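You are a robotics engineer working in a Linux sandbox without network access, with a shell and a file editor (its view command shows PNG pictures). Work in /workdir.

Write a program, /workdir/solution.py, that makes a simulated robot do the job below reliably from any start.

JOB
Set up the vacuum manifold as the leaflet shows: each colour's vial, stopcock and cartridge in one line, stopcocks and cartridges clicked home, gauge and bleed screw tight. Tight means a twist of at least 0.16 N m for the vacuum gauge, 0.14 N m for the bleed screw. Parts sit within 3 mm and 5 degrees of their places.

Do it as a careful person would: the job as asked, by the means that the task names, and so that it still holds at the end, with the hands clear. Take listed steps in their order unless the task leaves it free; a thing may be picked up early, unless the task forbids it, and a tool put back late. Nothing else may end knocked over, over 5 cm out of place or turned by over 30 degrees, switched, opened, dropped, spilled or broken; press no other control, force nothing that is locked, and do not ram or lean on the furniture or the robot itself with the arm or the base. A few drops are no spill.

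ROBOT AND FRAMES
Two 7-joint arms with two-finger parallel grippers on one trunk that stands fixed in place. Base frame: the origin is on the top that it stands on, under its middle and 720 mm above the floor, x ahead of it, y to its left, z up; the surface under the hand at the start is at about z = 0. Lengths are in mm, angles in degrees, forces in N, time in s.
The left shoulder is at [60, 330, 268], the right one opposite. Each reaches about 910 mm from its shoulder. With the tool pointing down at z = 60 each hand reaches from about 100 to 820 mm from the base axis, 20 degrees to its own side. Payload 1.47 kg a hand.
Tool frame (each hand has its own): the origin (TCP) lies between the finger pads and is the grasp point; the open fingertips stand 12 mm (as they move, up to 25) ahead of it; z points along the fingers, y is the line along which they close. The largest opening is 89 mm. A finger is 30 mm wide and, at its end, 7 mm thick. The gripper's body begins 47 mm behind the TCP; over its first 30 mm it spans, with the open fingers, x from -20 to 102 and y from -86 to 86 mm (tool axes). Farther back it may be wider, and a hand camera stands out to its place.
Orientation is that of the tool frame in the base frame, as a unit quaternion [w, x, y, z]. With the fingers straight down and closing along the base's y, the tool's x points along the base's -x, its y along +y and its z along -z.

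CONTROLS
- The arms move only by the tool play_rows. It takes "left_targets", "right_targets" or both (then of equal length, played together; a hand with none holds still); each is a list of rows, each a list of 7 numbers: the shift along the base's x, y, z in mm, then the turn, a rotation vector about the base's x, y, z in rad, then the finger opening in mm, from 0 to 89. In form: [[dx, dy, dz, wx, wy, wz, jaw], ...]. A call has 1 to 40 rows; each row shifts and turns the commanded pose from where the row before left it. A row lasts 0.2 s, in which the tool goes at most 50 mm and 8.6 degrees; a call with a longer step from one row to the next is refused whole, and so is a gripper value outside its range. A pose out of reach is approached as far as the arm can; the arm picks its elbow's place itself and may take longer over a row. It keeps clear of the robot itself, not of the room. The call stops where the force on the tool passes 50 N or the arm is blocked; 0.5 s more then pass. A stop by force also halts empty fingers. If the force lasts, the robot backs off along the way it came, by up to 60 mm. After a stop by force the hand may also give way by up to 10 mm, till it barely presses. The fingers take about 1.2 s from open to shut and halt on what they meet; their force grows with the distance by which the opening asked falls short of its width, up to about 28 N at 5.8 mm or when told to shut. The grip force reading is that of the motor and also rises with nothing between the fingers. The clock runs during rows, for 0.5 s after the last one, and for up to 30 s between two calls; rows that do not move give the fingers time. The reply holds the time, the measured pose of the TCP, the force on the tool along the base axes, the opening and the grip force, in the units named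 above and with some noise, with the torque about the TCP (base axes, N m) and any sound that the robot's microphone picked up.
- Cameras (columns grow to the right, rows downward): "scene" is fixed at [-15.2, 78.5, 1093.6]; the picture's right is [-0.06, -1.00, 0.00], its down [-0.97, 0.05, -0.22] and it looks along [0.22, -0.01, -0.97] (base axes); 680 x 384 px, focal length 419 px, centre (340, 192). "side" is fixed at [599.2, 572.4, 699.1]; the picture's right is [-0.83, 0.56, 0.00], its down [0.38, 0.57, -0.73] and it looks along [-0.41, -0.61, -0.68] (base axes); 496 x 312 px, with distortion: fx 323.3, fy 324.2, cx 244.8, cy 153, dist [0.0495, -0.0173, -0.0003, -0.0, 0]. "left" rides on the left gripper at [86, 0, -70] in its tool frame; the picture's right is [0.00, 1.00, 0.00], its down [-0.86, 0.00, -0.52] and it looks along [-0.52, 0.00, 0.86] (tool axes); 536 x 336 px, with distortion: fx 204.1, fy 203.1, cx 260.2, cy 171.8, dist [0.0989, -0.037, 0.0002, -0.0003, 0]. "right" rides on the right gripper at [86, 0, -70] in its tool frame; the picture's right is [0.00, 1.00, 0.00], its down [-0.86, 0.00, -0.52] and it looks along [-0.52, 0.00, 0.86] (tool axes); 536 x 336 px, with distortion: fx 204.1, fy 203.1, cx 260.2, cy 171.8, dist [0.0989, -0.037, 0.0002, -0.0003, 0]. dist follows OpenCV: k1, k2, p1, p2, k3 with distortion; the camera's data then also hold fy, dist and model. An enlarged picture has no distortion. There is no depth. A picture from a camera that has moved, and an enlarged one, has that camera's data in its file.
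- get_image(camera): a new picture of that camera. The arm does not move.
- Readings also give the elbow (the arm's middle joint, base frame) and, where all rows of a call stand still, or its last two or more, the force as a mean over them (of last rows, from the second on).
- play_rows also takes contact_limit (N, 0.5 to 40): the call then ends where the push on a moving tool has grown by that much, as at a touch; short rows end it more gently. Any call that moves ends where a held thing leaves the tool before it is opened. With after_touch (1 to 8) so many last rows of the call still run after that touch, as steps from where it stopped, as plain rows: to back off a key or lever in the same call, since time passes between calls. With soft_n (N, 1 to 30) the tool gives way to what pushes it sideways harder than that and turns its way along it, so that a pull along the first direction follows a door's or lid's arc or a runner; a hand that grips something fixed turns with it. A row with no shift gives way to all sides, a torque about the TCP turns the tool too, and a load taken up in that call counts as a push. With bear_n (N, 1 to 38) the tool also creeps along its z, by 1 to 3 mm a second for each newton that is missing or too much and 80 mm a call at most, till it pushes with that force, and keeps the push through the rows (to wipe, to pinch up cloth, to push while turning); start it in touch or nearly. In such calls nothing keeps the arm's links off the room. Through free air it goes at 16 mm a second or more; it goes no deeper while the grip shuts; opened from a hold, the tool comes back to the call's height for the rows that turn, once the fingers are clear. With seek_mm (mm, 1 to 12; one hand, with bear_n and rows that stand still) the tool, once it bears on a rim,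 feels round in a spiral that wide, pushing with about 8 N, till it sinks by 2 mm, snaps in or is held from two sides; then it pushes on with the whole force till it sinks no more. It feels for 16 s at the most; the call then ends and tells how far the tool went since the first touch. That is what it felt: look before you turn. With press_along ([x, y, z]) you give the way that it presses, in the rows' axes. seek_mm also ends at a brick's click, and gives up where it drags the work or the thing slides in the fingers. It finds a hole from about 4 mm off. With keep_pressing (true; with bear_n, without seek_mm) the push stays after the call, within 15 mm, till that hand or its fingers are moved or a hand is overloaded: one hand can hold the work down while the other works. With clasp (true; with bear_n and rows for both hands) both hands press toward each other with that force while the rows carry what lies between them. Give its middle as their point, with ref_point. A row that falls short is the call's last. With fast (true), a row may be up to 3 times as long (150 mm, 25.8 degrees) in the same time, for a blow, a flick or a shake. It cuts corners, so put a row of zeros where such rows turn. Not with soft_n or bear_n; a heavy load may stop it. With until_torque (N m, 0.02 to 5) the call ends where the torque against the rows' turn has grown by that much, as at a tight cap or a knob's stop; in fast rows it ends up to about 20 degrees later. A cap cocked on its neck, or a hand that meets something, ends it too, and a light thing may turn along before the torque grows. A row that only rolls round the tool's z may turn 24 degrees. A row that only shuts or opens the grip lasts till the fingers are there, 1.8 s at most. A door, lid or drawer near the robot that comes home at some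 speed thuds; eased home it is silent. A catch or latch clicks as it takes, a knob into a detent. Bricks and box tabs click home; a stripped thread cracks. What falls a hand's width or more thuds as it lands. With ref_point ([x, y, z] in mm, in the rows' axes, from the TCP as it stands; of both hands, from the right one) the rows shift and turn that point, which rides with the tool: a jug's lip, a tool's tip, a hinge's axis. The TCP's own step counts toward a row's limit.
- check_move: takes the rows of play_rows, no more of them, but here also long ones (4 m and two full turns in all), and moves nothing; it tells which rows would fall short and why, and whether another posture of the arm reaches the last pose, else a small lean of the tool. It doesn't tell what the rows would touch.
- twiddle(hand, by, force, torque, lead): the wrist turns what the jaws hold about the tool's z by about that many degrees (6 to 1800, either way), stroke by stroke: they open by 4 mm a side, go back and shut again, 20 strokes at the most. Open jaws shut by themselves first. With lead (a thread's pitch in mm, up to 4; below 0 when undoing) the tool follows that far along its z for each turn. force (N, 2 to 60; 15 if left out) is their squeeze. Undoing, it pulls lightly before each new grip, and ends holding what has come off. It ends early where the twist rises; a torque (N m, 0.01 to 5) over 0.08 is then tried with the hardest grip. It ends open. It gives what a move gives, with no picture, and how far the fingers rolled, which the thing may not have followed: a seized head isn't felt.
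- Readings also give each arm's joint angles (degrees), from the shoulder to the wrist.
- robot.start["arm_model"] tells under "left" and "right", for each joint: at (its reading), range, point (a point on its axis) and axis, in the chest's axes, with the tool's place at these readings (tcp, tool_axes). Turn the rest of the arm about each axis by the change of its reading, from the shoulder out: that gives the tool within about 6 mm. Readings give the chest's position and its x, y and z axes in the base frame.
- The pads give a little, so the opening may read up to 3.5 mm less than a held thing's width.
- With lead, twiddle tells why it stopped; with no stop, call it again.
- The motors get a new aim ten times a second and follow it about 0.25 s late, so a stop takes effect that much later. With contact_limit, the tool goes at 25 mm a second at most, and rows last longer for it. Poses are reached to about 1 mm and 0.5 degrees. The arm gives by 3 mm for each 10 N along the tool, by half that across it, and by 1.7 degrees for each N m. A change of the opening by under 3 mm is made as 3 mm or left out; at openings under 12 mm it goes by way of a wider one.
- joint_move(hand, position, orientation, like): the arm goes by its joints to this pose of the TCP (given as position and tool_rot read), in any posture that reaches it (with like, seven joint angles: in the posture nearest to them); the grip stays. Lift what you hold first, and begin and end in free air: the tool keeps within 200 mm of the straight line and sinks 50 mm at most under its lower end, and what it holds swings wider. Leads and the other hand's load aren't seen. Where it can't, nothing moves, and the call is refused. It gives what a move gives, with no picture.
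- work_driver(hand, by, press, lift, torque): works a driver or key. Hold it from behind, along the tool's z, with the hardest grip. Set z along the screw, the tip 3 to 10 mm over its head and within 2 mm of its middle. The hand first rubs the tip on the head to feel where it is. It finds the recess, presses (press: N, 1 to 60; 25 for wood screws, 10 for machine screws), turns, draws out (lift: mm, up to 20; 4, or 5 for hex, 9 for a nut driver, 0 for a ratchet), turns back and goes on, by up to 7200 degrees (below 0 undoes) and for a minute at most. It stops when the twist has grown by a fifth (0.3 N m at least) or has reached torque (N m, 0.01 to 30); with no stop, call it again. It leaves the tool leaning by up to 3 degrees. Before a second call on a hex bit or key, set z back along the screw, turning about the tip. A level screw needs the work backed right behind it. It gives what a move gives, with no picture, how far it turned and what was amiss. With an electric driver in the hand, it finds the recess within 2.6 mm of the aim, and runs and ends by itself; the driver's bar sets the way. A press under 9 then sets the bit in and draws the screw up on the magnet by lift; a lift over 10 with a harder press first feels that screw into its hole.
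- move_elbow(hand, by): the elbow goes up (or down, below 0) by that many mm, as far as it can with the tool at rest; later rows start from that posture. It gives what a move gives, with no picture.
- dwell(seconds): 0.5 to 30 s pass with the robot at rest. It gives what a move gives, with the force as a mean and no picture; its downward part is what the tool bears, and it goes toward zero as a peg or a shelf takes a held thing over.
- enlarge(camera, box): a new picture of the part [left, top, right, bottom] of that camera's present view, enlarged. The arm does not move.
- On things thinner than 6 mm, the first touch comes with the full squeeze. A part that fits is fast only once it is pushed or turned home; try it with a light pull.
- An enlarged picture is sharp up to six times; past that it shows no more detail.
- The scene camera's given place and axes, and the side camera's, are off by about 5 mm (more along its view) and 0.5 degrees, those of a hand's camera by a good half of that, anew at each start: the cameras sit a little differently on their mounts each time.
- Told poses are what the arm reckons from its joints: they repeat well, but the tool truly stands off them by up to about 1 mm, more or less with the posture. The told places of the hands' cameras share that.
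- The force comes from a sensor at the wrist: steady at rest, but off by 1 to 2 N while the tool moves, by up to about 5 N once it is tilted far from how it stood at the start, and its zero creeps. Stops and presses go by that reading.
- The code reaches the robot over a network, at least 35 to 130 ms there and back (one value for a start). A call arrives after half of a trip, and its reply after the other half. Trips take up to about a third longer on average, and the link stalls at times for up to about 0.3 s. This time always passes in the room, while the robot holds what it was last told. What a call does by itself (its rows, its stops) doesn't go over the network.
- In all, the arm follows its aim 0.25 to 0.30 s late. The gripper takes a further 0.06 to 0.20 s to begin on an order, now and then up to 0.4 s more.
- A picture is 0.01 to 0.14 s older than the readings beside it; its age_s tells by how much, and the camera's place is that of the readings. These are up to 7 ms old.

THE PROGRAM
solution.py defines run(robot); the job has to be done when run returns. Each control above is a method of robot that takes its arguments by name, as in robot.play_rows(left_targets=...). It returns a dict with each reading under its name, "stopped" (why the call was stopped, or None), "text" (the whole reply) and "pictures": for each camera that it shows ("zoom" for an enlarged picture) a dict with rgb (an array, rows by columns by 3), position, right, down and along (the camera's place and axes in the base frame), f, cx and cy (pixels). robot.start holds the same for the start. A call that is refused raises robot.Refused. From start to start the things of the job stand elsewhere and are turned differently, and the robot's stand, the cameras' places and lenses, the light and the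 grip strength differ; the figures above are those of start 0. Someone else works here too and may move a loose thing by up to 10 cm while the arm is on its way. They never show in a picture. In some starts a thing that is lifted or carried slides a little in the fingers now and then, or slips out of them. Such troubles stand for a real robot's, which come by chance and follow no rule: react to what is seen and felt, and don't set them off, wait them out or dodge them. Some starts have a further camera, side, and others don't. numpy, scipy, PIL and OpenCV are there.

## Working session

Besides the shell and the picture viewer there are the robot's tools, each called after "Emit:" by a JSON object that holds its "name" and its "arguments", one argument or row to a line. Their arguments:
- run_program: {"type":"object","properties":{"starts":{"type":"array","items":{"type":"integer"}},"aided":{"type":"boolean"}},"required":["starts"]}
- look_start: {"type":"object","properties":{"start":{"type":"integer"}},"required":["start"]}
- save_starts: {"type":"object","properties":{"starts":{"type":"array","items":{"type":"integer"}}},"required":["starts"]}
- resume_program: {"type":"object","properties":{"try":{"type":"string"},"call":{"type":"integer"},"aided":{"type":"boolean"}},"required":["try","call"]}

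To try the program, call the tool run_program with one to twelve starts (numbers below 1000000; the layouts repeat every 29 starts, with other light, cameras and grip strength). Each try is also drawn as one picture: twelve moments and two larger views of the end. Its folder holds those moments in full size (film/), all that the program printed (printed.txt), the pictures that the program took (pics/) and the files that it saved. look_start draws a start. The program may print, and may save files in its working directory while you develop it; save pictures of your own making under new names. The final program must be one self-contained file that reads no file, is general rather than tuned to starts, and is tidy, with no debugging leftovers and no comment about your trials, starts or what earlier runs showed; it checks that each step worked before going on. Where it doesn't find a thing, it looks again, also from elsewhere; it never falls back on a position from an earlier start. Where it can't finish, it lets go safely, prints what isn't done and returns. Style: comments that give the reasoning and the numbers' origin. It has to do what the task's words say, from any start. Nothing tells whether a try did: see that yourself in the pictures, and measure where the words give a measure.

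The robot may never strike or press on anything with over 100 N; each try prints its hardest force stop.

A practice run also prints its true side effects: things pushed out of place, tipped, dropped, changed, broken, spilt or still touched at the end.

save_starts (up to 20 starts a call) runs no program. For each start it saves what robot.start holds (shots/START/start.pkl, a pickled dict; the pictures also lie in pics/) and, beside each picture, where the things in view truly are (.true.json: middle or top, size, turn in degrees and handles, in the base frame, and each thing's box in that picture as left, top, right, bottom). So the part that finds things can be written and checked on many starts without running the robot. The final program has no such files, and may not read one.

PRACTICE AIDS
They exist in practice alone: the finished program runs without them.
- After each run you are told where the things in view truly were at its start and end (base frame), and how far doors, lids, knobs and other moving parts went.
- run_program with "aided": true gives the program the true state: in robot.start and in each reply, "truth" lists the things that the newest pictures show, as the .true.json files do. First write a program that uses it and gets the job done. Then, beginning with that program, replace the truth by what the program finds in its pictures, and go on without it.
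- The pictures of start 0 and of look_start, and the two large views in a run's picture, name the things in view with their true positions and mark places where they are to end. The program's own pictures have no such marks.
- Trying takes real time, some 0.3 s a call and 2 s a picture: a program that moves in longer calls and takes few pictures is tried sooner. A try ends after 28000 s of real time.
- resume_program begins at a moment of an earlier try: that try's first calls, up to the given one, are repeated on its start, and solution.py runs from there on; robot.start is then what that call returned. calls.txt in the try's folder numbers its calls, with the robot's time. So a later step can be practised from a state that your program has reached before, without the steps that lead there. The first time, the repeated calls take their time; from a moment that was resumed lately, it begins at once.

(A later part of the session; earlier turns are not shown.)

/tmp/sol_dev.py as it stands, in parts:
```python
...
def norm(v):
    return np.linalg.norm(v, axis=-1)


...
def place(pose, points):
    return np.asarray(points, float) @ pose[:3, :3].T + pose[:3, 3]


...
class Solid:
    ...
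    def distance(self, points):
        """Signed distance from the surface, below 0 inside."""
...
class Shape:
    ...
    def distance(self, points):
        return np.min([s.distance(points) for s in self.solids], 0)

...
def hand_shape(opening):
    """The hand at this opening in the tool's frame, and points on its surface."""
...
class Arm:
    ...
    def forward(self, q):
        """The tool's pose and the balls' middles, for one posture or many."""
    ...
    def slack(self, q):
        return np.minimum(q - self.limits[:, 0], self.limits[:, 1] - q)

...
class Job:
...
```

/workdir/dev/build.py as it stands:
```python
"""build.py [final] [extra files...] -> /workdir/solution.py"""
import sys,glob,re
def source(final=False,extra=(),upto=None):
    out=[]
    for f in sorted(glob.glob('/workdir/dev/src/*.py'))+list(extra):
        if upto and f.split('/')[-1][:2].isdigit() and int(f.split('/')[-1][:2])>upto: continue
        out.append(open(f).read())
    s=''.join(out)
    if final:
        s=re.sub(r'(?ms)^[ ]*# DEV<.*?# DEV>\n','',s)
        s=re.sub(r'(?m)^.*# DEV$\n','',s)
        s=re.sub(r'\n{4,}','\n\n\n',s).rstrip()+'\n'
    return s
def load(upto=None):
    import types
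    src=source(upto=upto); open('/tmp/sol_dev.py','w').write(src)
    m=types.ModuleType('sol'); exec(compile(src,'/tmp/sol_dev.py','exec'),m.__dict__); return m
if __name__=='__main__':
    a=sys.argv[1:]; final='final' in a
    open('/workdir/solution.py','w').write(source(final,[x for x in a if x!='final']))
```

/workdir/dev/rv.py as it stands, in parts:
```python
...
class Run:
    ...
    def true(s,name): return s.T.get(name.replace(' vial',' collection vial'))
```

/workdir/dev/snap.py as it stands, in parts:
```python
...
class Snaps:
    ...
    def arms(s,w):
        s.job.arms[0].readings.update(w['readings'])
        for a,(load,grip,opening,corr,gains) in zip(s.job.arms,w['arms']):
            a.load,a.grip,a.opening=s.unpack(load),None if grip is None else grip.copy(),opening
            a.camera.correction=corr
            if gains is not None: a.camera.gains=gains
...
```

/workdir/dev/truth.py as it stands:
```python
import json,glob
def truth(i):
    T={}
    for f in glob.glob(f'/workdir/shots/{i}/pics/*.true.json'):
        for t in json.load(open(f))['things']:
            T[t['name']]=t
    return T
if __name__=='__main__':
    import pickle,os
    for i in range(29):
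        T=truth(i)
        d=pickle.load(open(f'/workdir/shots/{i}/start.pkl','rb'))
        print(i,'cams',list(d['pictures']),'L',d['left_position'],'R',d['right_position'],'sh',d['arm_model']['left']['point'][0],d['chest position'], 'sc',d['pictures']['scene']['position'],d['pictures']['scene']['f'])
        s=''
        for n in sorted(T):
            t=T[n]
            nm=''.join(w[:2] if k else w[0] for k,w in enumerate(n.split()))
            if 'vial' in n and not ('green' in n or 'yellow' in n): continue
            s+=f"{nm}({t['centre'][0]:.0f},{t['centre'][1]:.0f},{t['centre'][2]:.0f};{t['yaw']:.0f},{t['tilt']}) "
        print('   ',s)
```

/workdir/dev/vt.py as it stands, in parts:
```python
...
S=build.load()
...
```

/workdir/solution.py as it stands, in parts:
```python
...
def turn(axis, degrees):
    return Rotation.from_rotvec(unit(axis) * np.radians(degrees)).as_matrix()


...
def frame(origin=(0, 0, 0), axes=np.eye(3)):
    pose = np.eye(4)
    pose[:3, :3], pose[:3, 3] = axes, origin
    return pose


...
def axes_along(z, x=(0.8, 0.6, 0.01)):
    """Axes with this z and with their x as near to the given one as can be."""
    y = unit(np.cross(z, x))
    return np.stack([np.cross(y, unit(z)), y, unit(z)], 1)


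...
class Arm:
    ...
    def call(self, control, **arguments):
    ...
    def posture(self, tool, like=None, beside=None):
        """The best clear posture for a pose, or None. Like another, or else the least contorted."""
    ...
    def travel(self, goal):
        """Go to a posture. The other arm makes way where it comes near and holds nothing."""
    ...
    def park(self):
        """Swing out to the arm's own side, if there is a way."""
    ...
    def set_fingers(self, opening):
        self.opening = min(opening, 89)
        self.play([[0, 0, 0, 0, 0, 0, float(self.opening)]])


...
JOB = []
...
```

```bash
cd /workdir; python dev/build.py; cat > /tmp/jm.py <<'E'
import sys,glob,pickle; sys.path.insert(0,'/workdir/dev')
from snap import *
np.set_printoptions(precision=0,suppress=True,linewidth=220)
class R:
    start=pickle.load(open('/workdir/shots/0/start.pkl','rb'))
    class Refused(Exception): pass
job=S.Job(R)
D=sum([pickle.load(open(f,'rb')) for f in sorted(glob.glob('/workdir/runs/022_*/jm.pkl'))],[])
print(len(D),'moves; refused',sum(1 for d in D if d['text']))
def feats(d):
    arm=job.arms[d['arm']=='right']; q=np.linspace(d['start'],d['goal'],15)
    tool,balls=arm.forward(q); tips=tool[:,:3,3]
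    room=min((t.distance(balls)-arm.RADII).min() for t in job.room.things[:2])
    pts=np.array([S.place(t,S.hand_shape(89)[1][::3]) for t in tool])
    hand=min(t.distance(pts).min() for t in job.room.things[:2])
    ends=tool[:,None,:3,3]+arm.ENDS@tool[:,:3,:3].transpose(0,2,1)
    lower,radii=np.concatenate([balls[:,7:],ends],1),np.r_[arm.RADII[7:],arm.END_RADII]
    own=(S.norm(lower[:,:,None]-balls[:,None,:3])-radii[:,None]-arm.RADII[:3]).min()
    col=(arm.base.distance(balls[:,6:])-arm.RADII[6:]).min()
    oc=(arm.other.base.distance(lower)-radii).min()
    dev=S.norm(tips-np.linspace(tips[0],tips[-1],15)).max(); sink=tips[[0,-1],2].min()-tips[:,2].min()
    return dict(mast=room,hand=hand,own=own,col=col,oc=oc,dev=dev,sink=sink,slack=np.degrees(arm.slack(d['goal']).min()),dq=np.degrees(np.abs(d['goal']-d['start']).max()),off=np.degrees(np.abs(d['goal']-d['end']).max()))
if __name__=='__main__':
  for d in D:
    f=feats(d)
    if d['text'] or f['off']>15:
        print(d['arm'][0],np.degrees(d['start']),np.degrees(d['goal']),{k:int(v) for k,v in f.items()},(d['text'] or 'dt %.1f'%d['dt'])[24:60] or np.degrees(d['end']))
E
python /tmp/jm.py | cut -c1-260 | head -70
```

```text
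880 moves; refused 28
l [-15. -45.  11. 121.   2. 109. -80.] [-17. -66.  47.  94.  -3. 122. -91.] {'mast': 241, 'hand': 404, 'own': 196, 'col': 253, 'oc': 611, 'dev': 36, 'sink': 0, 'slack': 20, 'dq': 35, 'off': 39} [ 20. -31.  53.  92. -22. 131. -51.]
l [-59.  -4. -11.  93. -26. 113. 166.] [-49. -62. -12. 104. -72.  78. 170.] {'mast': 177, 'hand': 21, 'own': 231, 'col': 283, 'oc': 214, 'dev': 54, 'sink': 0, 'slack': 5, 'dq': 58, 'off': 58} it found no way there; nothing moved
l [-135.  -60.  -57.  143. -128.  -48.  -30.] [-104.  -48.  -63.  166. -147.  -50.   54.] {'mast': 196, 'hand': 49, 'own': 26, 'col': 20, 'oc': 386, 'dev': 50, 'sink': 0, 'slack': 5, 'dq': 84, 'off': 84} it found no way there; nothing moved
l [  50.  -43.  -38.  140.  -20.   86. -152.] [  91.  -55.  -44.  120.   46.  137. -112.] {'mast': 82, 'hand': 346, 'own': 99, 'col': 175, 'oc': 550, 'dev': 93, 'sink': 0, 'slack': 4, 'dq': 65, 'off': 15} [  75.  -44.  -41.  117.   47.  149. -125.]
l [-97. -57.  51.  95.  -3. 131.  44.] [-55. -53.  95.  68. -38. 108.   5.] {'mast': 241, 'hand': 412, 'own': 229, 'col': 298, 'oc': 576, 'dev': 95, 'sink': 0, 'slack': 34, 'dq': 44, 'off': 44} it found no way there; nothing moved
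l [-39. -17. -10. 120.  -4.  77.  -0.] [-53. -50.  24.  76.   6.  89.  37.] {'mast': 241, 'hand': 267, 'own': 213, 'col': 238, 'oc': 324, 'dev': 103, 'sink': 0, 'slack': 38, 'dq': 43, 'off': 30} [-23. -39.  28.  76. -23.  92.  55.]
l [  97.  -31.  -35.  102.  -34.  106. -126.] [ -50.  -74.  -13.  144.   44.  124. -108.] {'mast': 91, 'hand': 281, 'own': 111, 'col': 164, 'oc': 501, 'dev': 142, 'sink': 16, 'slack': 14, 'dq': 147, 'off': 19} [ -70.  -70.   -9.  141.   46.  136. -121.]
l [ -70.  -70.   -9.  141.   46.  136. -121.] [-76. -79. -44. 107.  29. 114. -37.] {'mast': 198, 'hand': 204, 'own': 111, 'col': 171, 'oc': 507, 'dev': 52, 'sink': 0, 'slack': 9, 'dq': 84, 'off': 34} [-107.  -44.  -55.  102.   46.  140.  -68.]
l [-44. -24.  -8. 101.  -9.  98. -60.] [-12. -50. -22.  88.  25.  81. -39.] {'mast': 163, 'hand': 266, 'own': 240, 'col': 298, 'oc': 363, 'dev': 58, 'sink': 0, 'slack': 37, 'dq': 33, 'off': 28} [-40. -41. -22.  85.  49.  94. -52.]
l [-59. -28.   6. 124. -15.  69. -23.] [-31. -79. -14. 100.  24.  66. -55.] {'mast': 241, 'hand': 230, 'own': 206, 'col': 232, 'oc': 314, 'dev': 121, 'sink': 0, 'slack': 8, 'dq': 50, 'off': 150} [ -73.   37. -139.   97. -127.  146.   -6.]
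l [ -73.   37. -139.   97. -127.  146.   -6.] [   6.   81. -119.   96.  -11.  136.  -32.] {'mast': 11, 'hand': 123, 'own': 213, 'col': 294, 'oc': 299, 'dev': 57, 'sink': 0, 'slack': 5, 'dq': 116, 'off': 39} [  19.   46. -100.   93.  -14.  144.    8.]
l [-72. -58.  -4. 110.   4. 133. 150.] [-126.  -77.  -36.   71.  -12.  118.  141.] {'mast': 241, 'hand': 206, 'own': 151, 'col': 274, 'oc': 536, 'dev': 121, 'sink': 0, 'slack': 11, 'dq': 53, 'off': 116} [-121.  -11. -153.   63.   60.  147.   80.]
l [-59. -22.  -1. 114.  12. 126. 150.] [-71. -82.   6. 125.  63. 125. 149.] {'mast': 241, 'hand': 226, 'own': 140, 'col': 220, 'oc': 385, 'dev': 33, 'sink': 0, 'slack': 6, 'dq': 59, 'off': 200} [ 59. -36.  -1. 104. 160. -75.  53.]
l [ 93. -46.  14. 163. 117. -70.  94.] [111. -79. -31. 162.  44. -79.  55.] {'mast': 120, 'hand': 409, 'own': 49, 'col': 63, 'oc': 582, 'dev': 38, 'sink': 0, 'slack': 8, 'dq': 73, 'off': 57} [ 54. -57. -19. 170.  21. -49. 112.]
l [ -17.  -36.  -46.  160.   50.   13. -132.] [ -30.  -83.  -60.  158.   16.   59. -170.] {'mast': 3, 'hand': 106, 'own': 97, 'col': 92, 'oc': 262, 'dev': 35, 'sink': 0, 'slack': 4, 'dq': 47, 'off': 47} it found no way there; nothing moved
l [-36. -51.  -2. 152. -19.  77. 116.] [-35. -82.  56. 158. -37.  65. 168.] {'mast': 241, 'hand': 177, 'own': 117, 'col': 105, 'oc': 345, 'dev': 30, 'sink': 0, 'slack': 5, 'dq': 57, 'off': 311} [ 109.  -49.  -42.  148.  -79.  165. -144.]
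r [-32.  -9.  17. 109.  25. 129. -84.] [-24. -57.  29. 125.   9.  57. -72.] {'mast': 100, 'hand': 397, 'own': 205, 'col': 223, 'oc': 482, 'dev': 69, 'sink': 10, 'slack': 30, 'dq': 71, 'off': 53} [ 30. -43.   5. 123. -38.  67. -36.]
r [  3. -43.  58.  86.  40.  89. 142.] [-24. -62.  39. 118.  49.  45.  84.] {'mast': 11, 'hand': 53, 'own': 217, 'col': 241, 'oc': 242, 'dev': 77, 'sink': 0, 'slack': 26, 'dq': 58, 'off': 55} [ 13. -42.  26. 121.  -7.  33. 121.]
r [  83.  -24.  -45.  125.   -3.   84. -153.] [ 106.  -79.  -34.  139.  -93.   32. -135.] {'mast': 241, 'hand': 282, 'own': 178, 'col': 172, 'oc': 423, 'dev': 92, 'sink': 0, 'slack': 8, 'dq': 90, 'off': 59} [  46.  -44.  -22.  130. -103.  -27.  -96.]
r [  43.  -30.   10.  131.   -3.   61. -143.] [  99.  -55.  -12.  120.   37.   63. -167.] {'mast': 222, 'hand': 99, 'own': 196, 'col': 212, 'oc': 298, 'dev': 67, 'sink': 0, 'slack': 7, 'dq': 55, 'off': 161} [  54.  -21.   -0.   87. -114.  -89.   -5.]
r [  60.   -2.    2.  126. -110.    1.  -84.] [ 112.  -51.  -43.  102. -113.   -7.  -65.] {'mast': 178, 'hand': 183, 'own': 204, 'col': 215, 'oc': 144, 'dev': 121, 'sink': 0, 'slack': 37, 'dq': 51, 'off': 36} [ 79. -32. -38. 106. -76. -33. -79.]
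r [ 94. -51.  -3. 140.  18.  70. 121.] [ 76. -73. -35. 139. -20.  31.  70.] {'mast': 122, 'hand': 29, 'own': 172, 'col': 174, 'oc': 300, 'dev': 71, 'sink': 0, 'slack': 15, 'dq': 50, 'off': 50} [ 49. -59. -23. 138.  30.  34.  33.]
r [108. -16. -18. 104. -23. 109. -61.] [123. -54. -20.  85. -19. 114. -80.] {'mast': 159, 'hand': 113, 'own': 237, 'col': 285, 'oc': 212, 'dev': 37, 'sink': 0, 'slack': 28, 'dq': 37, 'off': 49} [  73.  -40.  -18.   86.   10.  111. -111.]
r [ 66. -22. -30. 133.  22.  63. 106.] [ 83. -49. -32. 132.  30.  17. 123.] {'mast': 241, 'hand': 261, 'own': 193, 'col': 197, 'oc': 381, 'dev': 39, 'sink': 0, 'slack': 39, 'dq': 45, 'off': 25} [ 65. -42. -21. 129.  55.  27. 106.]
r [-98. -70.   6. 136. -23.  90.  36.] [-86. -81.   5.  78. -19.  81.  27.] {'mast': 25, 'hand': 141, 'own': 181, 'col': 193, 'oc': 329, 'dev': 89, 'sink': 0, 'slack': 7, 'dq': 57, 'off': 57} it found no way there; nothing moved
r [-80. -69.  -2. 135.   1.  91. -16.] [-99. -77. -45. 139.  11.  99.  -5.] {'mast': 24, 'hand': 308, 'own': 130, 'col': 173, 'oc': 486, 'dev': 17, 'sink': 0, 'slack': 11, 'dq': 43, 'off': 43} it found no way there; nothing moved
r [ 66. -40. -16. 124. -11.  95.  34.] [ 37. -80. -14. 138.  -9.  93. -44.] {'mast': 241, 'hand': 299, 'own': 152, 'col': 179, 'oc': 434, 'dev': 16, 'sink': 0, 'slack': 7, 'dq': 78, 'off': 50} [-13. -72.  -6. 137.  19.  97. -84.]
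r [ 38. -63.  47. 142. -14. 100. -77.] [ -3. -62.  13. 149.  10. 111. -56.] {'mast': 33, 'hand': 91, 'own': 48, 'col': 122, 'oc': 322, 'dev': 31, 'sink': 0, 'slack': 22, 'dq': 41, 'off': 41} it found no way there; nothing moved
r [-16. -28. -12. 118.  -7.  90. -58.] [-32. -54. -22.  84.  15.  99. -89.] {'mast': 135, 'hand': 397, 'own': 217, 'col': 252, 'oc': 709, 'dev': 56, 'sink': 0, 'slack': 34, 'dq': 34, 'off': 29} [ -62.  -44.  -26.   82.   38.  110. -107.]
r [-127.  -19.  -31.   80.  -22.   72.  108.] [-136.  -64.    9.  156.   -7.  110.   28.] {'mast': 223, 'hand': 272, 'own': 15, 'col': 88, 'oc': 619, 'dev': 75, 'sink': 0, 'slack': 15, 'dq': 79, 'off': 79} it found no way there; nothing moved
r [ 54. -41. -12. 132.  13.  74. -13.] [ 62. -77.  11. 139. -56.  76. -96.] {'mast': 209, 'hand': 236, 'own': 180, 'col': 179, 'oc': 366, 'dev': 41, 'sink': 0, 'slack': 10, 'dq': 82, 'off': 185} [ 46. -51.  21. 116. 129. -70.  89.]
r [ 153.  -54.   14.  158.  153.  -63. -128.] [ 115.  -80.   39.  111.  131.  -87. -106.] {'mast': 219, 'hand': 99, 'own': 20, 'col': 41, 'oc': 409, 'dev': 91, 'sink': 0, 'slack': 7, 'dq': 46, 'off': 232} [-39. -49. -52. 126.  74. 145. -48.]
l [-54. -28.   3.  92.  66.  76.  83.] [-105.   21.   25.   89.   30.  115.  -20.] {'mast': 112, 'hand': 188, 'own': 250, 'col': 308, 'oc': 88, 'dev': 106, 'sink': 0, 'slack': 26, 'dq': 102, 'off': 102} it found no way there; nothing moved
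l [-91. -35.  -6. 144.  17.  74. 128.] [-133.  -64.  -13.  112.   59.  118.  131.] {'mast': 33, 'hand': 30, 'own': 128, 'col': 164, 'oc': 249, 'dev': 73, 'sink': 0, 'slack': 23, 'dq': 44, 'off': 204} [-17. -47.   3.  86. 154. -86.  28.]
l [  32.  -56.  -25.  103.  144.  -42. -141.] [-24.  24.  -2. 131.  64. -68.  54.] {'mast': 78, 'hand': 266, 'own': 195, 'col': 211, 'oc': 284, 'dev': 42, 'sink': 0, 'slack': 26, 'dq': 195, 'off': 35} [-57.  29.  33. 130.  58. -80.  46.]
l [-105.  -22.    4.  127.   13.   87.  -75.] [-105.  -55.  -12.   87.   13.   66.  -19.] {'mast': 46, 'hand': 29, 'own': 202, 'col': 218, 'oc': 194, 'dev': 121, 'sink': 0, 'slack': 33, 'dq': 55, 'off': 146} [  31.  -43.   24.   84. -133.  139.   15.]
l [ 58. -48.   0. 107.  -4. 126. -29.] [ 96. -65. -10.  59.   4.  91.  -4.] {'mast': 60, 'hand': 265, 'own': 209, 'col': 290, 'oc': 399, 'dev': 96, 'sink': 0, 'slack': 22, 'dq': 47, 'off': 24} [ 80. -60. -27.  57.  29.  96. -15.]
l [-48. -26.   4. 103.  -2. 119. -31.] [-93. -72. -10.  47.  17. 121. -13.] {'mast': 241, 'hand': 242, 'own': 238, 'col': 296, 'oc': 444, 'dev': 154, 'sink': 0, 'slack': 15, 'dq': 55, 'off': 147} [ -64.  -31.  137.   43. -120.  158.   24.]
l [-128.  -51.    7.  137.    3.  104.  -16.] [-125.  -85.  -29.  138.  -16.   76.  -94.] {'mast': 87, 'hand': 30, 'own': 124, 'col': 177, 'oc': 334, 'dev': 24, 'sink': 0, 'slack': 3, 'dq': 78, 'off': 152} [-162.  -33.  -32.  114. -151.  -77.   36.]
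l [-89. -42.  15. 147. -30.   4. -41.] [-85. -77.  54. 153.  14.  27. -62.] {'mast': 196, 'hand': 234, 'own': 131, 'col': 122, 'oc': 278, 'dev': 40, 'sink': 0, 'slack': 10, 'dq': 43, 'off': 39} [-72. -64.  43. 153. -26.  29. -33.]
l [ -21.  -29.  -10.  144.  -18.   77. -104.] [ -30.  -53.  -20.  117.    7.    9. -135.] {'mast': 176, 'hand': 202, 'own': 152, 'col': 165, 'oc': 405, 'dev': 161, 'sink': 0, 'slack': 35, 'dq': 68, 'off': 41} [ -48.  -48.  -12.  113.   49.   17. -165.]
l [-17. -49.  10. 124.  16. 108.  92.] [ -4. -41.  40. 137. -90. 106. 121.] {'mast': 241, 'hand': 348, 'own': 169, 'col': 183, 'oc': 536, 'dev': 137, 'sink': 19, 'slack': 33, 'dq': 105, 'off': 105} it found no way there; nothing moved
l [  54.  -16.   21.   90.   -4.   84. -122.] [-21. -71.  25. 129. -33. 131. 136.] {'mast': 186, 'hand': 255, 'own': 143, 'col': 209, 'oc': 583, 'dev': 161, 'sink': 0, 'slack': 10, 'dq': 258, 'off': 22} [  1. -61.  22. 126. -33. 143. 156.]
l [ -43.  -32.   -1.  114.   -1.   97. -129.] [ -20.  -62.   -7.   95.  -43.   67. -127.] {'mast': 241, 'hand': 176, 'own': 222, 'col': 269, 'oc': 417, 'dev': 66, 'sink': 0, 'slack': 25, 'dq': 42, 'off': 96} [  76.  -53.   18.   95. -135.  139. -125.]
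l [ 46. -65. -11. 129. -11. 115.  38.] [ 36. -72.  90. 142. -29. 132.  -1.] {'mast': 47, 'hand': 344, 'own': 76, 'col': 160, 'oc': 555, 'dev': 14, 'sink': 0, 'slack': 9, 'dq': 100, 'off': 69} [ 27. -13.  98. 135. -11. 155.  68.]
l [111.  -1. -25. 103.   9. 116.  48.] [-30. -76.  -1. 130.  -1. 102. -54.] {'mast': 137, 'hand': 285, 'own': 166, 'col': 207, 'oc': 537, 'dev': 153, 'sink': 0, 'slack': 11, 'dq': 141, 'off': 195} [ -71.  -48.    3.  114. -163.  -94.   92.]
r [-53. -11. -11. 100.  -2.  90. -64.] [-136.  -73.    3.  164.   43.  109.   36.] {'mast': 146, 'hand': 397, 'own': 47, 'col': 72, 'oc': 578, 'dev': 86, 'sink': 0, 'slack': 7, 'dq': 99, 'off': 99} it found no way there; nothing moved
r [ 38. -41. -22. 104. -15. 117.  57.] [ 68. -84. -16. 135.  50. 129.  19.] {'mast': 241, 'hand': 205, 'own': 158, 'col': 188, 'oc': 495, 'dev': 87, 'sink': 5, 'slack': 3, 'dq': 65, 'off': 65} it found no way there; nothing moved
r [-55. -23.  46. 122. -42. 126. -79.] [-45.  -8.  48. 163. -64. 133. -98.] {'mast': 187, 'hand': 396, 'own': 27, 'col': 89, 'oc': 559, 'dev': 13, 'sink': 0, 'slack': 8, 'dq': 41, 'off': 41} it found no way there; nothing moved
r [-134.  -63.    1.  119.   -7.  132.    6.] [-170.  -55.   21.  119.  -27.  108.   21.] {'mast': 222, 'hand': 259, 'own': 156, 'col': 246, 'oc': 604, 'dev': 11, 'sink': 0, 'slack': 4, 'dq': 36, 'off': 25} [-145.  -48.   13.  117.  -36.  118.   36.]
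r [ 34. -65.  -1. 158.  49.  91. -32.] [ 50. -79. -73. 131.  72. 106.  25.] {'mast': 241, 'hand': 104, 'own': 112, 'col': 116, 'oc': 315, 'dev': 120, 'sink': 0, 'slack': 8, 'dq': 72, 'off': 72} it found no way there; nothing moved
r [ -30.  -40.   -2.  119.   -1.   91. -152.] [  10.  -71.  -14.  116.  -61.   91. -130.] {'mast': 159, 'hand': 455, 'own': 199, 'col': 249, 'oc': 673, 'dev': 21, 'sink': 0, 'slack': 17, 'dq': 60, 'off': 72} [ -62.  -56.   -7.  121.    1.   60. -175.]
r [  25.  -48.    1.  145.   -0.   84. -138.] [  77.  -78.    7.  112.  -50.   86. -100.] {'mast': 241, 'hand': 247, 'own': 101, 'col': 172, 'oc': 444, 'dev': 74, 'sink': 0, 'slack': 9, 'dq': 51, 'off': 51} it found no way there; nothing moved
r [  56.  -24.    2.  121.   10.   74. -122.] [ 74. -61.   6. 119. -26.  98. -69.] {'mast': 219, 'hand': 156, 'own': 212, 'col': 240, 'oc': 254, 'dev': 24, 'sink': 0, 'slack': 26, 'dq': 52, 'off': 190} [ 66. -33.   9.  96. 156. -92. 111.]
r [117. -25. -21. 115.  -9.  81. -44.] [150. -72. -11. 109. -32. 101. -27.] {'mast': 124, 'hand': 36, 'own': 221, 'col': 258, 'oc': 192, 'dev': 54, 'sink': 0, 'slack': 15, 'dq': 46, 'off': 146} [   4.  -50.    1.  105.   53.  125. -116.]
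r [ 22.  -2.  23. 120.   3.  68. -26.] [ 32. -22.  48.  71. -21.  73. -32.] {'mast': 81, 'hand': 119, 'own': 214, 'col': 234, 'oc': 258, 'dev': 100, 'sink': 0, 'slack': 65, 'dq': 48, 'off': 48} it found no way there; nothing moved
r [ 125.  -60.  -30.  144.   22.  111. -137.] [ 117.  -80.  -42.  167.  120.  108. -122.] {'mast': 148, 'hand': 123, 'own': 76, 'col': 60, 'oc': 381, 'dev': 105, 'sink': 0, 'slack': 4, 'dq': 97, 'off': 97} it found no way there; nothing moved
l [ 20. -56.  50. 134. -29. 118.  95.] [  2. -50.  76. 141. -59.  97. 117.] {'mast': 184, 'hand': 398, 'own': 132, 'col': 168, 'oc': 718, 'dev': 18, 'sink': 0, 'slack': 29, 'dq': 30, 'off': 30} it found no way there; nothing moved
l [-53. -29.   1. 123. -12.  42.  26.] [-57. -75.   9. 122.  10.  77.  60.] {'mast': 241, 'hand': 289, 'own': 208, 'col': 230, 'oc': 355, 'dev': 36, 'sink': 0, 'slack': 13, 'dq': 45, 'off': 161} [-19. -39.  13.  92. 154. -84. -86.]
l [-95. -27.  21. 161. -20.  -8. -36.] [-92. -65.  -1. 139. -43.   0. -70.] {'mast': 144, 'hand': 174, 'own': 102, 'col': 86, 'oc': 211, 'dev': 68, 'sink': 0, 'slack': 23, 'dq': 37, 'off': 212} [ -6. -47.  -6. 120.  73. -78. 143.]
l [-39.  -7. -13.  87.  -2.  67. -41.] [-92. -82.   5. 134. -17. 122. 162.] {'mast': 220, 'hand': 109, 'own': 103, 'col': 191, 'oc': 347, 'dev': 97, 'sink': 0, 'slack': 5, 'dq': 202, 'off': 201} [ 50. -78.  -6. 128.  11. 146. -39.]
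l [-68. -58.  24. 120.  22. 114. 149.] [  3. -78. -22. 124.   4.  86. 147.] {'mast': 131, 'hand': 215, 'own': 149, 'col': 223, 'oc': 464, 'dev': 43, 'sink': 0, 'slack': 10, 'dq': 70, 'off': 44} [-42. -60. -20. 121.  34. 100. 114.]
l [-36. -40.  -6. 122.  -4.  98. -86.] [-81. -76.   8. 125. -32. 113. -65.] {'mast': 241, 'hand': 138, 'own': 182, 'col': 222, 'oc': 414, 'dev': 54, 'sink': 0, 'slack': 12, 'dq': 44, 'off': 202} [-122.  -52.    6.  108.  164.  -90.   90.]
l [ 89. -42.  16. 156. 140. -76.  -0.] [157. -60.  20. 114. 123. -87. -28.] {'mast': 126, 'hand': 294, 'own': 40, 'col': 63, 'oc': 525, 'dev': 82, 'sink': 0, 'slack': 7, 'dq': 67, 'off': 67} it found no way there; nothing moved
l [-29. -46.   2. 160. 104. -47.  -4.] [-29. -85.  42. 145. 100. -15.  -5.] {'mast': 220, 'hand': 115, 'own': 104, 'col': 91, 'oc': 297, 'dev': 91, 'sink': 0, 'slack': 3, 'dq': 39, 'off': 49} [ 17. -49.  34. 144.  77. -65.  -8.]
l [-60. -19.  22. 100.  -1. 101. -73.] [ -37.  -53.   24.  103.    3.  100. -107.] {'mast': 241, 'hand': 377, 'own': 237, 'col': 286, 'oc': 461, 'dev': 26, 'sink': 0, 'slack': 35, 'dq': 34, 'off': 30} [ -6. -44.  17. 103. -14. 102. -87.]
l [-117.  -23.   22.  138.   10.  110. -146.] [-132.  -84.  -10.  131.   49.  136. -121.] {'mast': 60, 'hand': 63, 'own': 92, 'col': 179, 'oc': 229, 'dev': 50, 'sink': 0, 'slack': 3, 'dq': 61, 'off': 226} [ -57.  -60.    3.  120. -158.  -81.  106.]
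l [ -57.  -60.    3.  120. -158.  -81.  106.] [   0.  -34.  -10.  157. -148.  -72.    8.] {'mast': 223, 'hand': 319, 'own': 23, 'col': 50, 'oc': 507, 'dev': 54, 'sink': 0, 'slack': 14, 'dq': 98, 'off': 98} it found no way there; nothing moved
l [-85. -16.   1. 161. -66. -34. -85.] [-131.    1.   55.  160.   27.  -65. -108.] {'mast': 88, 'hand': 65, 'own': 102, 'col': 89, 'oc': 150, 'dev': 66, 'sink': 0, 'slack': 11, 'dq': 93, 'off': 63} [-174.  -50.   80.  163.   -7.  -55.  -45.]
```

```bash
cd /workdir; cat > /tmp/jm2.py <<'E'
import sys; sys.path.insert(0,'/tmp')
from jm import *
rows=[];y=[]
for d in D:
    f=feats(d); arm=job.arms[d['arm']=='right']
    y.append(bool(d['text']) or f['off']>20); del f['off']
    tool,b=arm.forward(d['goal']); s=arm.side
    for i in range(7): f['q%d'%(i+1)]=np.degrees(d['goal'][i])*(s if i%2==0 else 1); f['|q%d|'%(i+1)]=abs(np.degrees(d['goal'][i]))
    for nm,p in (('elbow',b[3]),('wrist',b[8]),('tcp',tool[:3,3])):
        f[nm+'x'],f[nm+'y'],f[nm+'z']=p*(1,s,1); f[nm+'r']=S.norm((p-arm.shoulder)[:2]); f[nm+'R']=S.norm(p-arm.shoulder)
    f['e-w']=b[3,2]-b[8,2]; f['toolz']=tool[2,2]
    rows.append(f)
y=np.array(y); K=list(rows[0]); A=np.array([[r[k] for k in K] for r in rows])
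def tree(idx,depth):
    n=y[idx].sum(); print('   '*(4-depth),len(idx),'bad',n)
    if depth==0 or n<3 or n>len(idx)-3: return
    best=[]
    for j,k in enumerate(K):
        o=idx[np.argsort(A[idx,j])]; c=np.cumsum(y[o])[:-1]; m=np.arange(1,len(o))
        g=c*(1-c/m)+(n-c)*(1-(n-c)/(len(o)-m)); i=g.argmin(); best.append((g[i],k,A[o[i],j],j))
    best.sort(); g,k,t,j=best[0]; print('   '*(4-depth),'split',[(b[1],round(b[2],1),round(b[0],1)) for b in best[:3]])
    tree(idx[A[idx,j]<=t],depth-1); tree(idx[A[idx,j]>t],depth-1)
tree(np.arange(len(y)),4)
pickle.dump((K,A,y),open('/tmp/jmA.pkl','wb'))
E
python /tmp/jm2.py 2>&1 | sed 's/np.float64//g'
```

```text
880 moves; refused 28
 880 bad 98
 split [('|q2|', (72.0), (66.1)), ('q2', (-72.2), (66.8)), ('elbowr', (261.3), (68.0))]
    803 bad 51
    split [('tcpz', (505.8), (42.0)), ('toolz', (-0.2), (42.6)), ('elbowr', (202.4), (44.8))]
       621 bad 11
       split [('e-w', (273.3), (7.9)), ('wristz', (327.4), (8.6)), ('toolz', (0.3), (8.9))]
          618 bad 8
          split [('tcpR', (119.9), (6.7)), ('col', (20.7), (6.9)), ('toolz', (0.3), (6.9))]
             7 bad 3
             611 bad 5
          3 bad 3
       182 bad 40
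       split [('elbowr', (193.3), (22.1)), ('elbowz', (494.1), (22.1)), ('q2', (-48.9), (22.8))]
          109 bad 4
          split [('e-w', (-8.7), (2.9)), ('sink', (14.7), (2.9)), ('wristz', (511.8), (2.9))]
             108 bad 3
             1 bad 1
          73 bad 36
          split [('own', (165.2), (13.6)), ('oc', (417.6), (14.9)), ('tcpy', (209.5), (15.5))]
             39 bad 10
             34 bad 26
    77 bad 47
    split [('toolz', (-0.6), (12.5)), ('tcpz', (454.2), (12.7)), ('tcpR', (250.8), (13.7))]
       37 bad 12
       split [('tcpz', (454.2), (4.3)), ('own', (163.7), (5.5)), ('e-w', (-265.0), (6.0))]
          26 bad 3
          split [('elbowy', (606.1), (1.8)), ('mast', (241.7), (1.8)), ('oc', (563.0), (1.8))]
             25 bad 2
             1 bad 1
          11 bad 9
       40 bad 35
       split [('|q5|', (9.4), (2.6)), ('hand', (93.1), (2.7)), ('slack', (11.7), (2.7))]
          4 bad 1
          36 bad 34
```

```bash
cd /workdir; cat > /tmp/jm3.py <<'E'
import sys; sys.path.insert(0,'/tmp')
from jm import *
K,A,y=pickle.load(open('/tmp/jmA.pkl','rb')); c={k:A[:,j] for j,k in enumerate(K)}
for nm,m in (('q2>-48',c['q2']>-48),('q2>-48,toolz<.1',(c['q2']>-48)&(c['toolz']<0.1)),('q2<-48,z<450,down',(c['q2']<-48)&(c['tcpz']<450)&(c['toolz']<-0.5)),('q2<-48,z<350',(c['q2']<-48)&(c['tcpz']<350))):
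    print(nm,m.sum(),y[m].sum())
m=(c['q2']>-48)|(c['tcpz']<420)
for i in np.nonzero(m&y)[0]:
    d=D[i]; print(d['arm'][0],np.degrees(d['start']),np.degrees(d['goal']),{k:round(float(c[k][i]),1) if k=='toolz' else int(c[k][i]) for k in ('mast','hand','own','col','oc','dev','tcpz','tcpr','wristr','toolz')},'REF' if d['text'] else np.degrees(d['end']))
off=np.array([np.degrees(np.abs(d['goal']-d['end']).max()) for d in D]); print(np.percentile(off[~y],[50,90,99]))
E
python /tmp/jm3.py | tr -d "'" | cut -c1-230; grep -h "'dq': \(1[5-9]\|[2-9][0-9]\|[0-9][0-9][0-9]\)\." runs/018*/log.txt $(ls runs/021*/log.txt | grep -v 87) | cut -c1-90
```

```text
880 moves; refused 28
q2>-48 510 11
q2>-48,toolz<.1 496 9
q2<-48,z<450,down 193 6
q2<-48,z<350 99 4
l [-135.  -60.  -57.  143. -128.  -48.  -30.] [-104.  -48.  -63.  166. -147.  -50.   54.] {mast: 196, hand: 49, own: 26, col: 20, oc: 386, dev: 50, tcpz: 259, tcpr: 216, wristr: 205, toolz: -0.4} REF
l [ -73.   37. -139.   97. -127.  146.   -6.] [   6.   81. -119.   96.  -11.  136.  -32.] {mast: 11, hand: 123, own: 213, col: 294, oc: 299, dev: 57, tcpz: 444, tcpr: 226, wristr: 462, toolz: -0.4} [  19.   46. -100.   93.  -14.  
l [ -17.  -36.  -46.  160.   50.   13. -132.] [ -30.  -83.  -60.  158.   16.   59. -170.] {mast: 3, hand: 106, own: 97, col: 92, oc: 262, dev: 35, tcpz: 367, tcpr: 278, wristr: 218, toolz: -0.2} REF
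r [-80. -69.  -2. 135.   1.  91. -16.] [-99. -77. -45. 139.  11.  99.  -5.] {mast: 24, hand: 308, own: 130, col: 173, oc: 486, dev: 17, tcpz: 391, tcpr: 164, wristr: 239, toolz: -0.6} REF
r [ 38. -63.  47. 142. -14. 100. -77.] [ -3. -62.  13. 149.  10. 111. -56.] {mast: 33, hand: 91, own: 48, col: 122, oc: 322, dev: 31, tcpz: 282, tcpr: 111, wristr: 121, toolz: -0.9} REF
r [-127.  -19.  -31.   80.  -22.   72.  108.] [-136.  -64.    9.  156.   -7.  110.   28.] {mast: 223, hand: 272, own: 15, col: 88, oc: 619, dev: 75, tcpz: 259, tcpr: 89, wristr: 110, toolz: -0.9} REF
l [-54. -28.   3.  92.  66.  76.  83.] [-105.   21.   25.   89.   30.  115.  -20.] {mast: 112, hand: 188, own: 250, col: 308, oc: 88, dev: 106, tcpz: 312, tcpr: 408, wristr: 496, toolz: -0.5} REF
l [  32.  -56.  -25.  103.  144.  -42. -141.] [-24.  24.  -2. 131.  64. -68.  54.] {mast: 78, hand: 266, own: 195, col: 211, oc: 284, dev: 42, tcpz: 266, tcpr: 544, wristr: 380, toolz: -0.2} [-57.  29.  33. 130.  58. -80.  46.]
l [-89. -42.  15. 147. -30.   4. -41.] [-85. -77.  54. 153.  14.  27. -62.] {mast: 196, hand: 234, own: 131, col: 122, oc: 278, dev: 40, tcpz: 412, tcpr: 391, wristr: 222, toolz: -0.3} [-72. -64.  43. 153. -26.  29. -33.]
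l [-17. -49.  10. 124.  16. 108.  92.] [ -4. -41.  40. 137. -90. 106. 121.] {mast: 241, hand: 348, own: 169, col: 183, oc: 536, dev: 137, tcpz: 621, tcpr: 265, wristr: 257, toolz: 0.5} REF
l [ 46. -65. -11. 129. -11. 115.  38.] [ 36. -72.  90. 142. -29. 132.  -1.] {mast: 47, hand: 344, own: 76, col: 160, oc: 555, dev: 14, tcpz: 387, tcpr: 97, wristr: 332, toolz: 0.4} [ 27. -13.  98. 135. -11. 155.  68.]
r [-53. -11. -11. 100.  -2.  90. -64.] [-136.  -73.    3.  164.   43.  109.   36.] {mast: 146, hand: 397, own: 47, col: 72, oc: 578, dev: 86, tcpz: 278, tcpr: 188, wristr: 79, toolz: -0.7} REF
r [-55. -23.  46. 122. -42. 126. -79.] [-45.  -8.  48. 163. -64. 133. -98.] {mast: 187, hand: 396, own: 27, col: 89, oc: 559, dev: 13, tcpz: 366, tcpr: 219, wristr: 227, toolz: 0.6} REF
r [ 22.  -2.  23. 120.   3.  68. -26.] [ 32. -22.  48.  71. -21.  73. -32.] {mast: 81, hand: 119, own: 214, col: 234, oc: 258, dev: 100, tcpz: 740, tcpr: 449, wristr: 263, toolz: -0.5} REF
l [-39.  -7. -13.  87.  -2.  67. -41.] [-92. -82.   5. 134. -17. 122. 162.] {mast: 220, hand: 109, own: 103, col: 191, oc: 347, dev: 97, tcpz: 407, tcpr: 67, wristr: 69, toolz: -0.9} [ 50. -78.  -6. 128.  11. 146. -39.]
l [ -57.  -60.    3.  120. -158.  -81.  106.] [   0.  -34.  -10.  157. -148.  -72.    8.] {mast: 223, hand: 319, own: 23, col: 50, oc: 507, dev: 54, tcpz: 247, tcpr: 169, wristr: 212, toolz: -0.8} REF
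l [-85. -16.   1. 161. -66. -34. -85.] [-131.    1.   55.  160.   27.  -65. -108.] {mast: 88, hand: 65, own: 102, col: 89, oc: 150, dev: 66, tcpz: 303, tcpr: 483, wristr: 243, toolz: -0.1} [-174.  -50.   80.  163.   -7.  -55.  -45
r [-21. -69.  38. 154.   3.  42. 149.] [ -8. -81.  60. 143. -14.  63.  94.] {mast: 33, hand: 213, own: 128, col: 118, oc: 246, dev: 11, tcpz: 417, tcpr: 309, wristr: 279, toolz: -0.2} [  8. -56.  55. 141. -39.  75. 116.]
r [ 91. -14. -18. 122.   8.  53.  81.] [133. -42. -12.  84.  39.  76.  63.] {mast: 153, hand: 23, own: 210, col: 229, oc: 155, dev: 137, tcpz: 826, tcpr: 241, wristr: 77, toolz: -0.2} REF
l [ 62. -17. -32. 111. -13. 106. 148.] [ 44. -34. -16. 142. -20. 136.  92.] {mast: 149, hand: 285, own: 55, col: 131, oc: 514, dev: 15, tcpz: 331, tcpr: 101, wristr: 235, toolz: -0.4} REF
r [ 77. -41.   1. 123.   2.  94. 122.] [ 78. -24.  29.  89. -69. 117.  74.] {mast: 45, hand: 132, own: 199, col: 249, oc: 329, dev: 48, tcpz: 704, tcpr: 269, wristr: 246, toolz: -0.3} REF
[ 2.  5. 13.]
   . 272.2 #177 r joint {'dq': 28.4} [100.3, 66.2, 110.8] F [-0.3, 0.1, -0.1] gap 23.5 
   . 751.3 #465 r joint {'dq': 20.4} [510.2, -453.9, 369.6] F [-0.7, 0.4, 0.2] gap 30.0 
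   . 39.8 #37 l joint {'dq': 16.1} [536.1, 350.9, 293.0] F [-0.1, -0.6, -0.3] gap 88.9 
   . 481.1 #250 r joint {'dq': 15.7} [471.2, -119.1, 169.5] F [-0.3, -0.1, 0.0] gap 37.7 
   . 359.1 #229 l joint {'dq': 16.2} [520.4, 390.6, 288.8] F [0.1, -0.3, -0.2] gap 23.7 
   . 947.7 #521 r joint {'dq': 17.5} [128.0, 129.9, 184.5] F [-0.3, -0.4, 0.5] gap 36.3 
   . 1184.0 #724 r joint {'dq': 16.4} [361.8, -41.7, 495.3] F [0.0, -0.6, 0.9] gap 36.3 
   . 1671.6 #1101 r joint {'dq': 16.1} [477.9, -539.8, 313.8] F [-0.3, -0.4, 0.3] gap 36.3
   . 1860.8 #1251 r joint {'dq': 17.9} [487.1, -520.0, 314.3] F [0.1, -0.6, 0.4] gap 36.3 
   . 303.4 #184 r joint {'dq': 29.9} [392.2, 55.3, 228.0] F [-0.1, -0.5, -0.3] gap 23.5 
   . 1090.3 #544 r joint {'dq': 40.5} [519.9, -389.3, 517.4] F [0.5, -1.1, -0.3] gap 32.4 
   . 37.2 #37 l joint {'dq': 18.8} [536.2, 357.0, 293.7] F [0.1, 0.2, 0.1] gap 88.8 
   . 1357.0 #679 r joint {'dq': 21.0} [163.4, 98.6, 151.2] F [0.3, -0.7, 0.4] gap 30.0 
   . 823.8 #426 r joint {'dq': 18.8} [517.0, -320.9, 418.6] F [0.5, 0.1, 0.4] gap 25.2 
   . 1600.5 #953 r joint {'dq': 87.8} [377.3, -106.7, 147.7] F [0.4, -0.6, 0.4] gap 0.0 ['
   . 1158.2 #616 l joint {'dq': 17.4} [542.5, 262.3, 248.7] F [-0.8, -0.5, 0.2] gap 30.5 
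   . 50.3 #43 r joint {'dq': 17.7} [204.5, 115.1, 177.9] F [-0.1, -0.2, 0.2] gap 88.8 
   . 861.1 #407 r joint {'dq': 20.9} [530.0, -358.6, 288.3] F [0.5, -0.2, 0.0] gap 26.8 
   . 1000.8 #496 r joint {'dq': 19.1} [324.3, 46.4, 173.9] F [0.4, -0.3, -0.1] gap 12.7 
   . 37.1 #37 l joint {'dq': 20.0} [527.1, 336.1, 292.0] F [-0.5, 0.3, -0.3] gap 88.8 
   . 721.4 #579 r joint {'dq': 22.7} [512.7, -352.0, 421.4] F [-0.4, -0.2, -0.6] gap 53.2 
   . 497.1 #281 l joint {'dq': 26.8} [261.6, -38.5, 261.4] F [3.1, 2.2, 1.4] gap 37.7 ['th
   . 528.6 #297 r joint {'dq': 23.1} [531.6, -275.1, 273.9] F [0.4, -0.1, 0.2] gap 28.8 ['
   . 594.6 #329 l joint {'dq': 25.4} [266.9, -37.4, 272.7] F [3.4, 2.3, 1.7] gap 37.7 ['th
   . 698.7 #386 r joint {'dq': 19.7} [533.2, -280.5, 273.8] F [0.7, -0.1, 0.5] gap 28.8 ['
   . 761.1 #414 l joint {'dq': 138.2} [329.4, 139.9, 240.8] F [3.5, 2.9, 1.6] gap 37.7 ['h
   . 44.6 #41 l joint {'dq': 18.4} [505.2, 390.6, 303.7] F [0.1, -0.5, 0.0] gap 88.8 
   . 257.6 #141 r joint {'dq': 15.0} [484.8, -405.8, 360.8] F [-0.5, -0.7, 0.5] gap 88.8 
   . 1548.6 #854 r joint {'dq': 15.9} [228.4, 96.3, 239.4] F [-0.4, 0.4, 0.6] gap 20.4 
   . 479.4 #267 r joint {'dq': 15.9} [414.8, -124.9, 108.4] F [-0.2, 0.8, -0.5] gap 37.6 
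   . 2.1 #1 r joint {'dq': 18.7} [520.8, -391.4, 374.3] F [0.3, 0.2, 0.1] gap 88.8 
   . 807.6 #390 r joint {'dq': 16.6} [532.2, -299.4, 322.0] F [0.1, -0.2, -0.5] gap 32.0 
   . 1195.2 #648 l joint {'dq': 19.4} [519.2, 245.1, 244.1] F [-0.6, 0.9, -0.4] gap 29.2 
   . 736.8 #378 l joint {'dq': 19.5} [527.2, 336.3, 289.2] F [-1.0, -0.6, -0.1] gap 26.9 [
   . 930.9 #492 r joint {'dq': 18.1} [369.8, 12.9, 224.6] F [0.7, 0.3, 0.1] gap 32.5 ['hea
```

```bash
cd /workdir; python dev/truth.py 12 2>/dev/null | grep -i "stopcock\|cartridge" | cut -c1-200; grep -n "check_move" runs/021_start99/log.txt | head -3 | cut -c1-500; grep -h "check_move" runs/021*/log.txt runs/018*/log.txt | sed 's/.*(row [0-9]*: //; s/;.*//' | sort | uniq -c; python - <<'E'
import json,glob,numpy as np
for s in range(29):
    T={}
    for f in glob.glob(f'/workdir/shots/{s}/pics/*.true.json'):
        j=json.load(open(f)); j=j if isinstance(j,list) else j.get('things',j)
        for t in j: T[t['name']]=t
    for n,t in T.items():
        if any(k in n for k in ('stopcock','cartridge','gauge','bleed','vial','lid')) and 'holder' not in n:
            c=np.array(t.get('centre') or t.get('middle'))
            r=min(np.hypot(c[0]-60,c[1]-330),np.hypot(c[0]-60,c[1]+330)); m=np.hypot(*c[:2])
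            if r<170 or m<105: print(s,n,c,'r base',round(r),'r mast',round(m),t.get('yaw'),t.get('tilt'))
E
```

```text
725:   . right check_move ["right hand would fall short: row 2 (row 2: the arm would meet the robot's body; short by 4.0 mm and 0.0 degrees; no clear posture reaches the last pose from here; it does with the tool turned by [4.0, -13.0, -5.0] degrees about the base axes)"]
741:   . right check_move ["right hand would fall short: row 2 (row 2: the arm would meet the robot's body; short by 5.0 mm and 0.0 degrees; no clear posture reaches the last pose from here; it does with the tool turned by [7.0, 13.0, 4.0] degrees about the base axes)"]
756:   . right check_move ["right hand would fall short: row 2 (row 2: the arm would meet the robot's body; short by 7.0 mm and 0.0 degrees; no clear posture reaches the last pose from here; it does with the tool turned by [-1.0, 12.0, 9.0] degrees about the base axes)"]
      1 joint 1 at its end (1 is at the shoulder)
      5 joint 2, 4 at its end (1 is at the shoulder)
     25 the arm would meet the other arm
     12 the arm would meet the robot's body
0 bleed screw [  39. -175.   15.] r base 156 r mast 179 -120.0 0
0 blue stopcock [ 45. -93.   6.] r base 237 r mast 103 142.0 90
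3 green stopcock [ 142. -197.    6.] r base 156 r mast 243 -15.0 90
4 red stopcock [ 109. -225.    6.] r base 116 r mast 250 161.0 90
4 blue stopcock [ 68. -79.   6.] r base 251 r mast 104 -12.0 90
4 green cartridge [ 141. -187.    9.] r base 164 r mast 234 -77.0 87
6 blue stopcock [ 167. -258.    6.] r base 129 r mast 307 81.0 90
8 yellow stopcock [ 182. -309.    5.] r base 124 r mast 359 91.0 90
9 yellow collection vial [219. 383.  42.] r base 168 r mast 441 -100.0 0
10 blue cartridge [ 200. -267.    9.] r base 154 r mast 334 67.0 87
11 vacuum gauge [ 192. -410.   20.] r base 154 r mast 453 -2.0 90
11 blue stopcock [ 163. -230.    6.] r base 144 r mast 282 -137.0 90
11 green cartridge [  58. -197.    9.] r base 133 r mast 205 109.0 87
12 blue stopcock [  92. -411.    5.] r base 87 r mast 421 -57.0 90
13 green cartridge [ 122. -210.    9.] r base 135 r mast 243 1.0 87
15 green cartridge [202. 389.   9.] r base 154 r mast 438 -80.0 87
16 yellow stopcock [ 186. -291.    6.] r base 132 r mast 345 156.0 90
19 yellow stopcock [ 180. -234.    6.] r base 154 r mast 295 157.0 90
20 bleed screw [ 134. -244.   15.] r base 113 r mast 278 175.0 0
21 green stopcock [ 158. -303.    6.] r base 102 r mast 342 12.0 90
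21 red cartridge [  87. -186.    9.] r base 147 r mast 205 7.0 87
22 yellow collection vial [176. 413.  42.] r base 143 r mast 449 -54.0 0
23 yellow collection vial [205. 391.  42.] r base 157 r mast 441 -108.0 0
23 vacuum gauge [ 180. -341.   19.] r base 121 r mast 386 45.0 0
23 blue stopcock [ 166. -205.   13.] r base 164 r mast 264 169.0 120
24 yellow collection vial [182. 402.  42.] r base 142 r mast 441 -107.0 0
25 blue stopcock [ 168. -422.    6.] r base 142 r mast 454 -88.0 90
28 yellow collection vial [173. 448.  42.] r base 163 r mast 480 -84.0 0
28 vacuum gauge [ 167. -219.   19.] r base 154 r mast 275 -81.0 0
```

```bash
cd /workdir; python dev/build.py; cat >> solution.py <<'E'

def run(robot):
    import re
    job = Job(robot); JOB.append(job)
    data = []
    for arm in job.arms: arm.park()
    pick = int(robot.start['pictures']['left']['rgb'].sum()) % 1
    for arm, az in ((job.arms[1], -68), (job.arms[0], 75)):
        out = turn(Z, az) @ X; tan = np.cross(Z, out)
        for opening in ((24,) if arm.name == 'right' else (43,)):
            arm.set_fingers(opening)
            for pitch in (0, 12, 20, 30, 42, 55):
                for roll in (0, 45, 90, 135, 180):
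                    ahead = -Z * np.cos(np.radians(pitch)) - out * np.sin(np.radians(pitch))
                    axes = axes_along(ahead, out) @ turn(Z, roll)
                    low = (hand_shape(opening)[1] @ axes[2]).min()
                    at = lambda r, h: frame(arm.shoulder * (1, 1, 0) + out * r + (h - low) * Z, axes)
                    q = arm.posture(at(190, 110))
                    if q is None: data.append(dict(arm=arm.name, pitch=pitch, roll=roll, text='no posture')); continue
                    try: arm.travel(q)
                    except Setback as e: data.append(dict(arm=arm.name, pitch=pitch, roll=roll, text=str(e))); continue
                    rows = arm.rows(at(190, 1.5), at(40, 1.5), step=400, swivel=60)
                    text = arm.call("check_move", **{f"{arm.name}_targets": rows})["text"]
                    data.append(dict(arm=arm.name, pitch=pitch, roll=roll, text=text, tool=at(40, 1.5), out=out, opening=opening, q=arm.joints))
                    pickle.dump(data, open('probe.pkl', 'wb'))
        arm.park()
E
```

```text
(no output)
```

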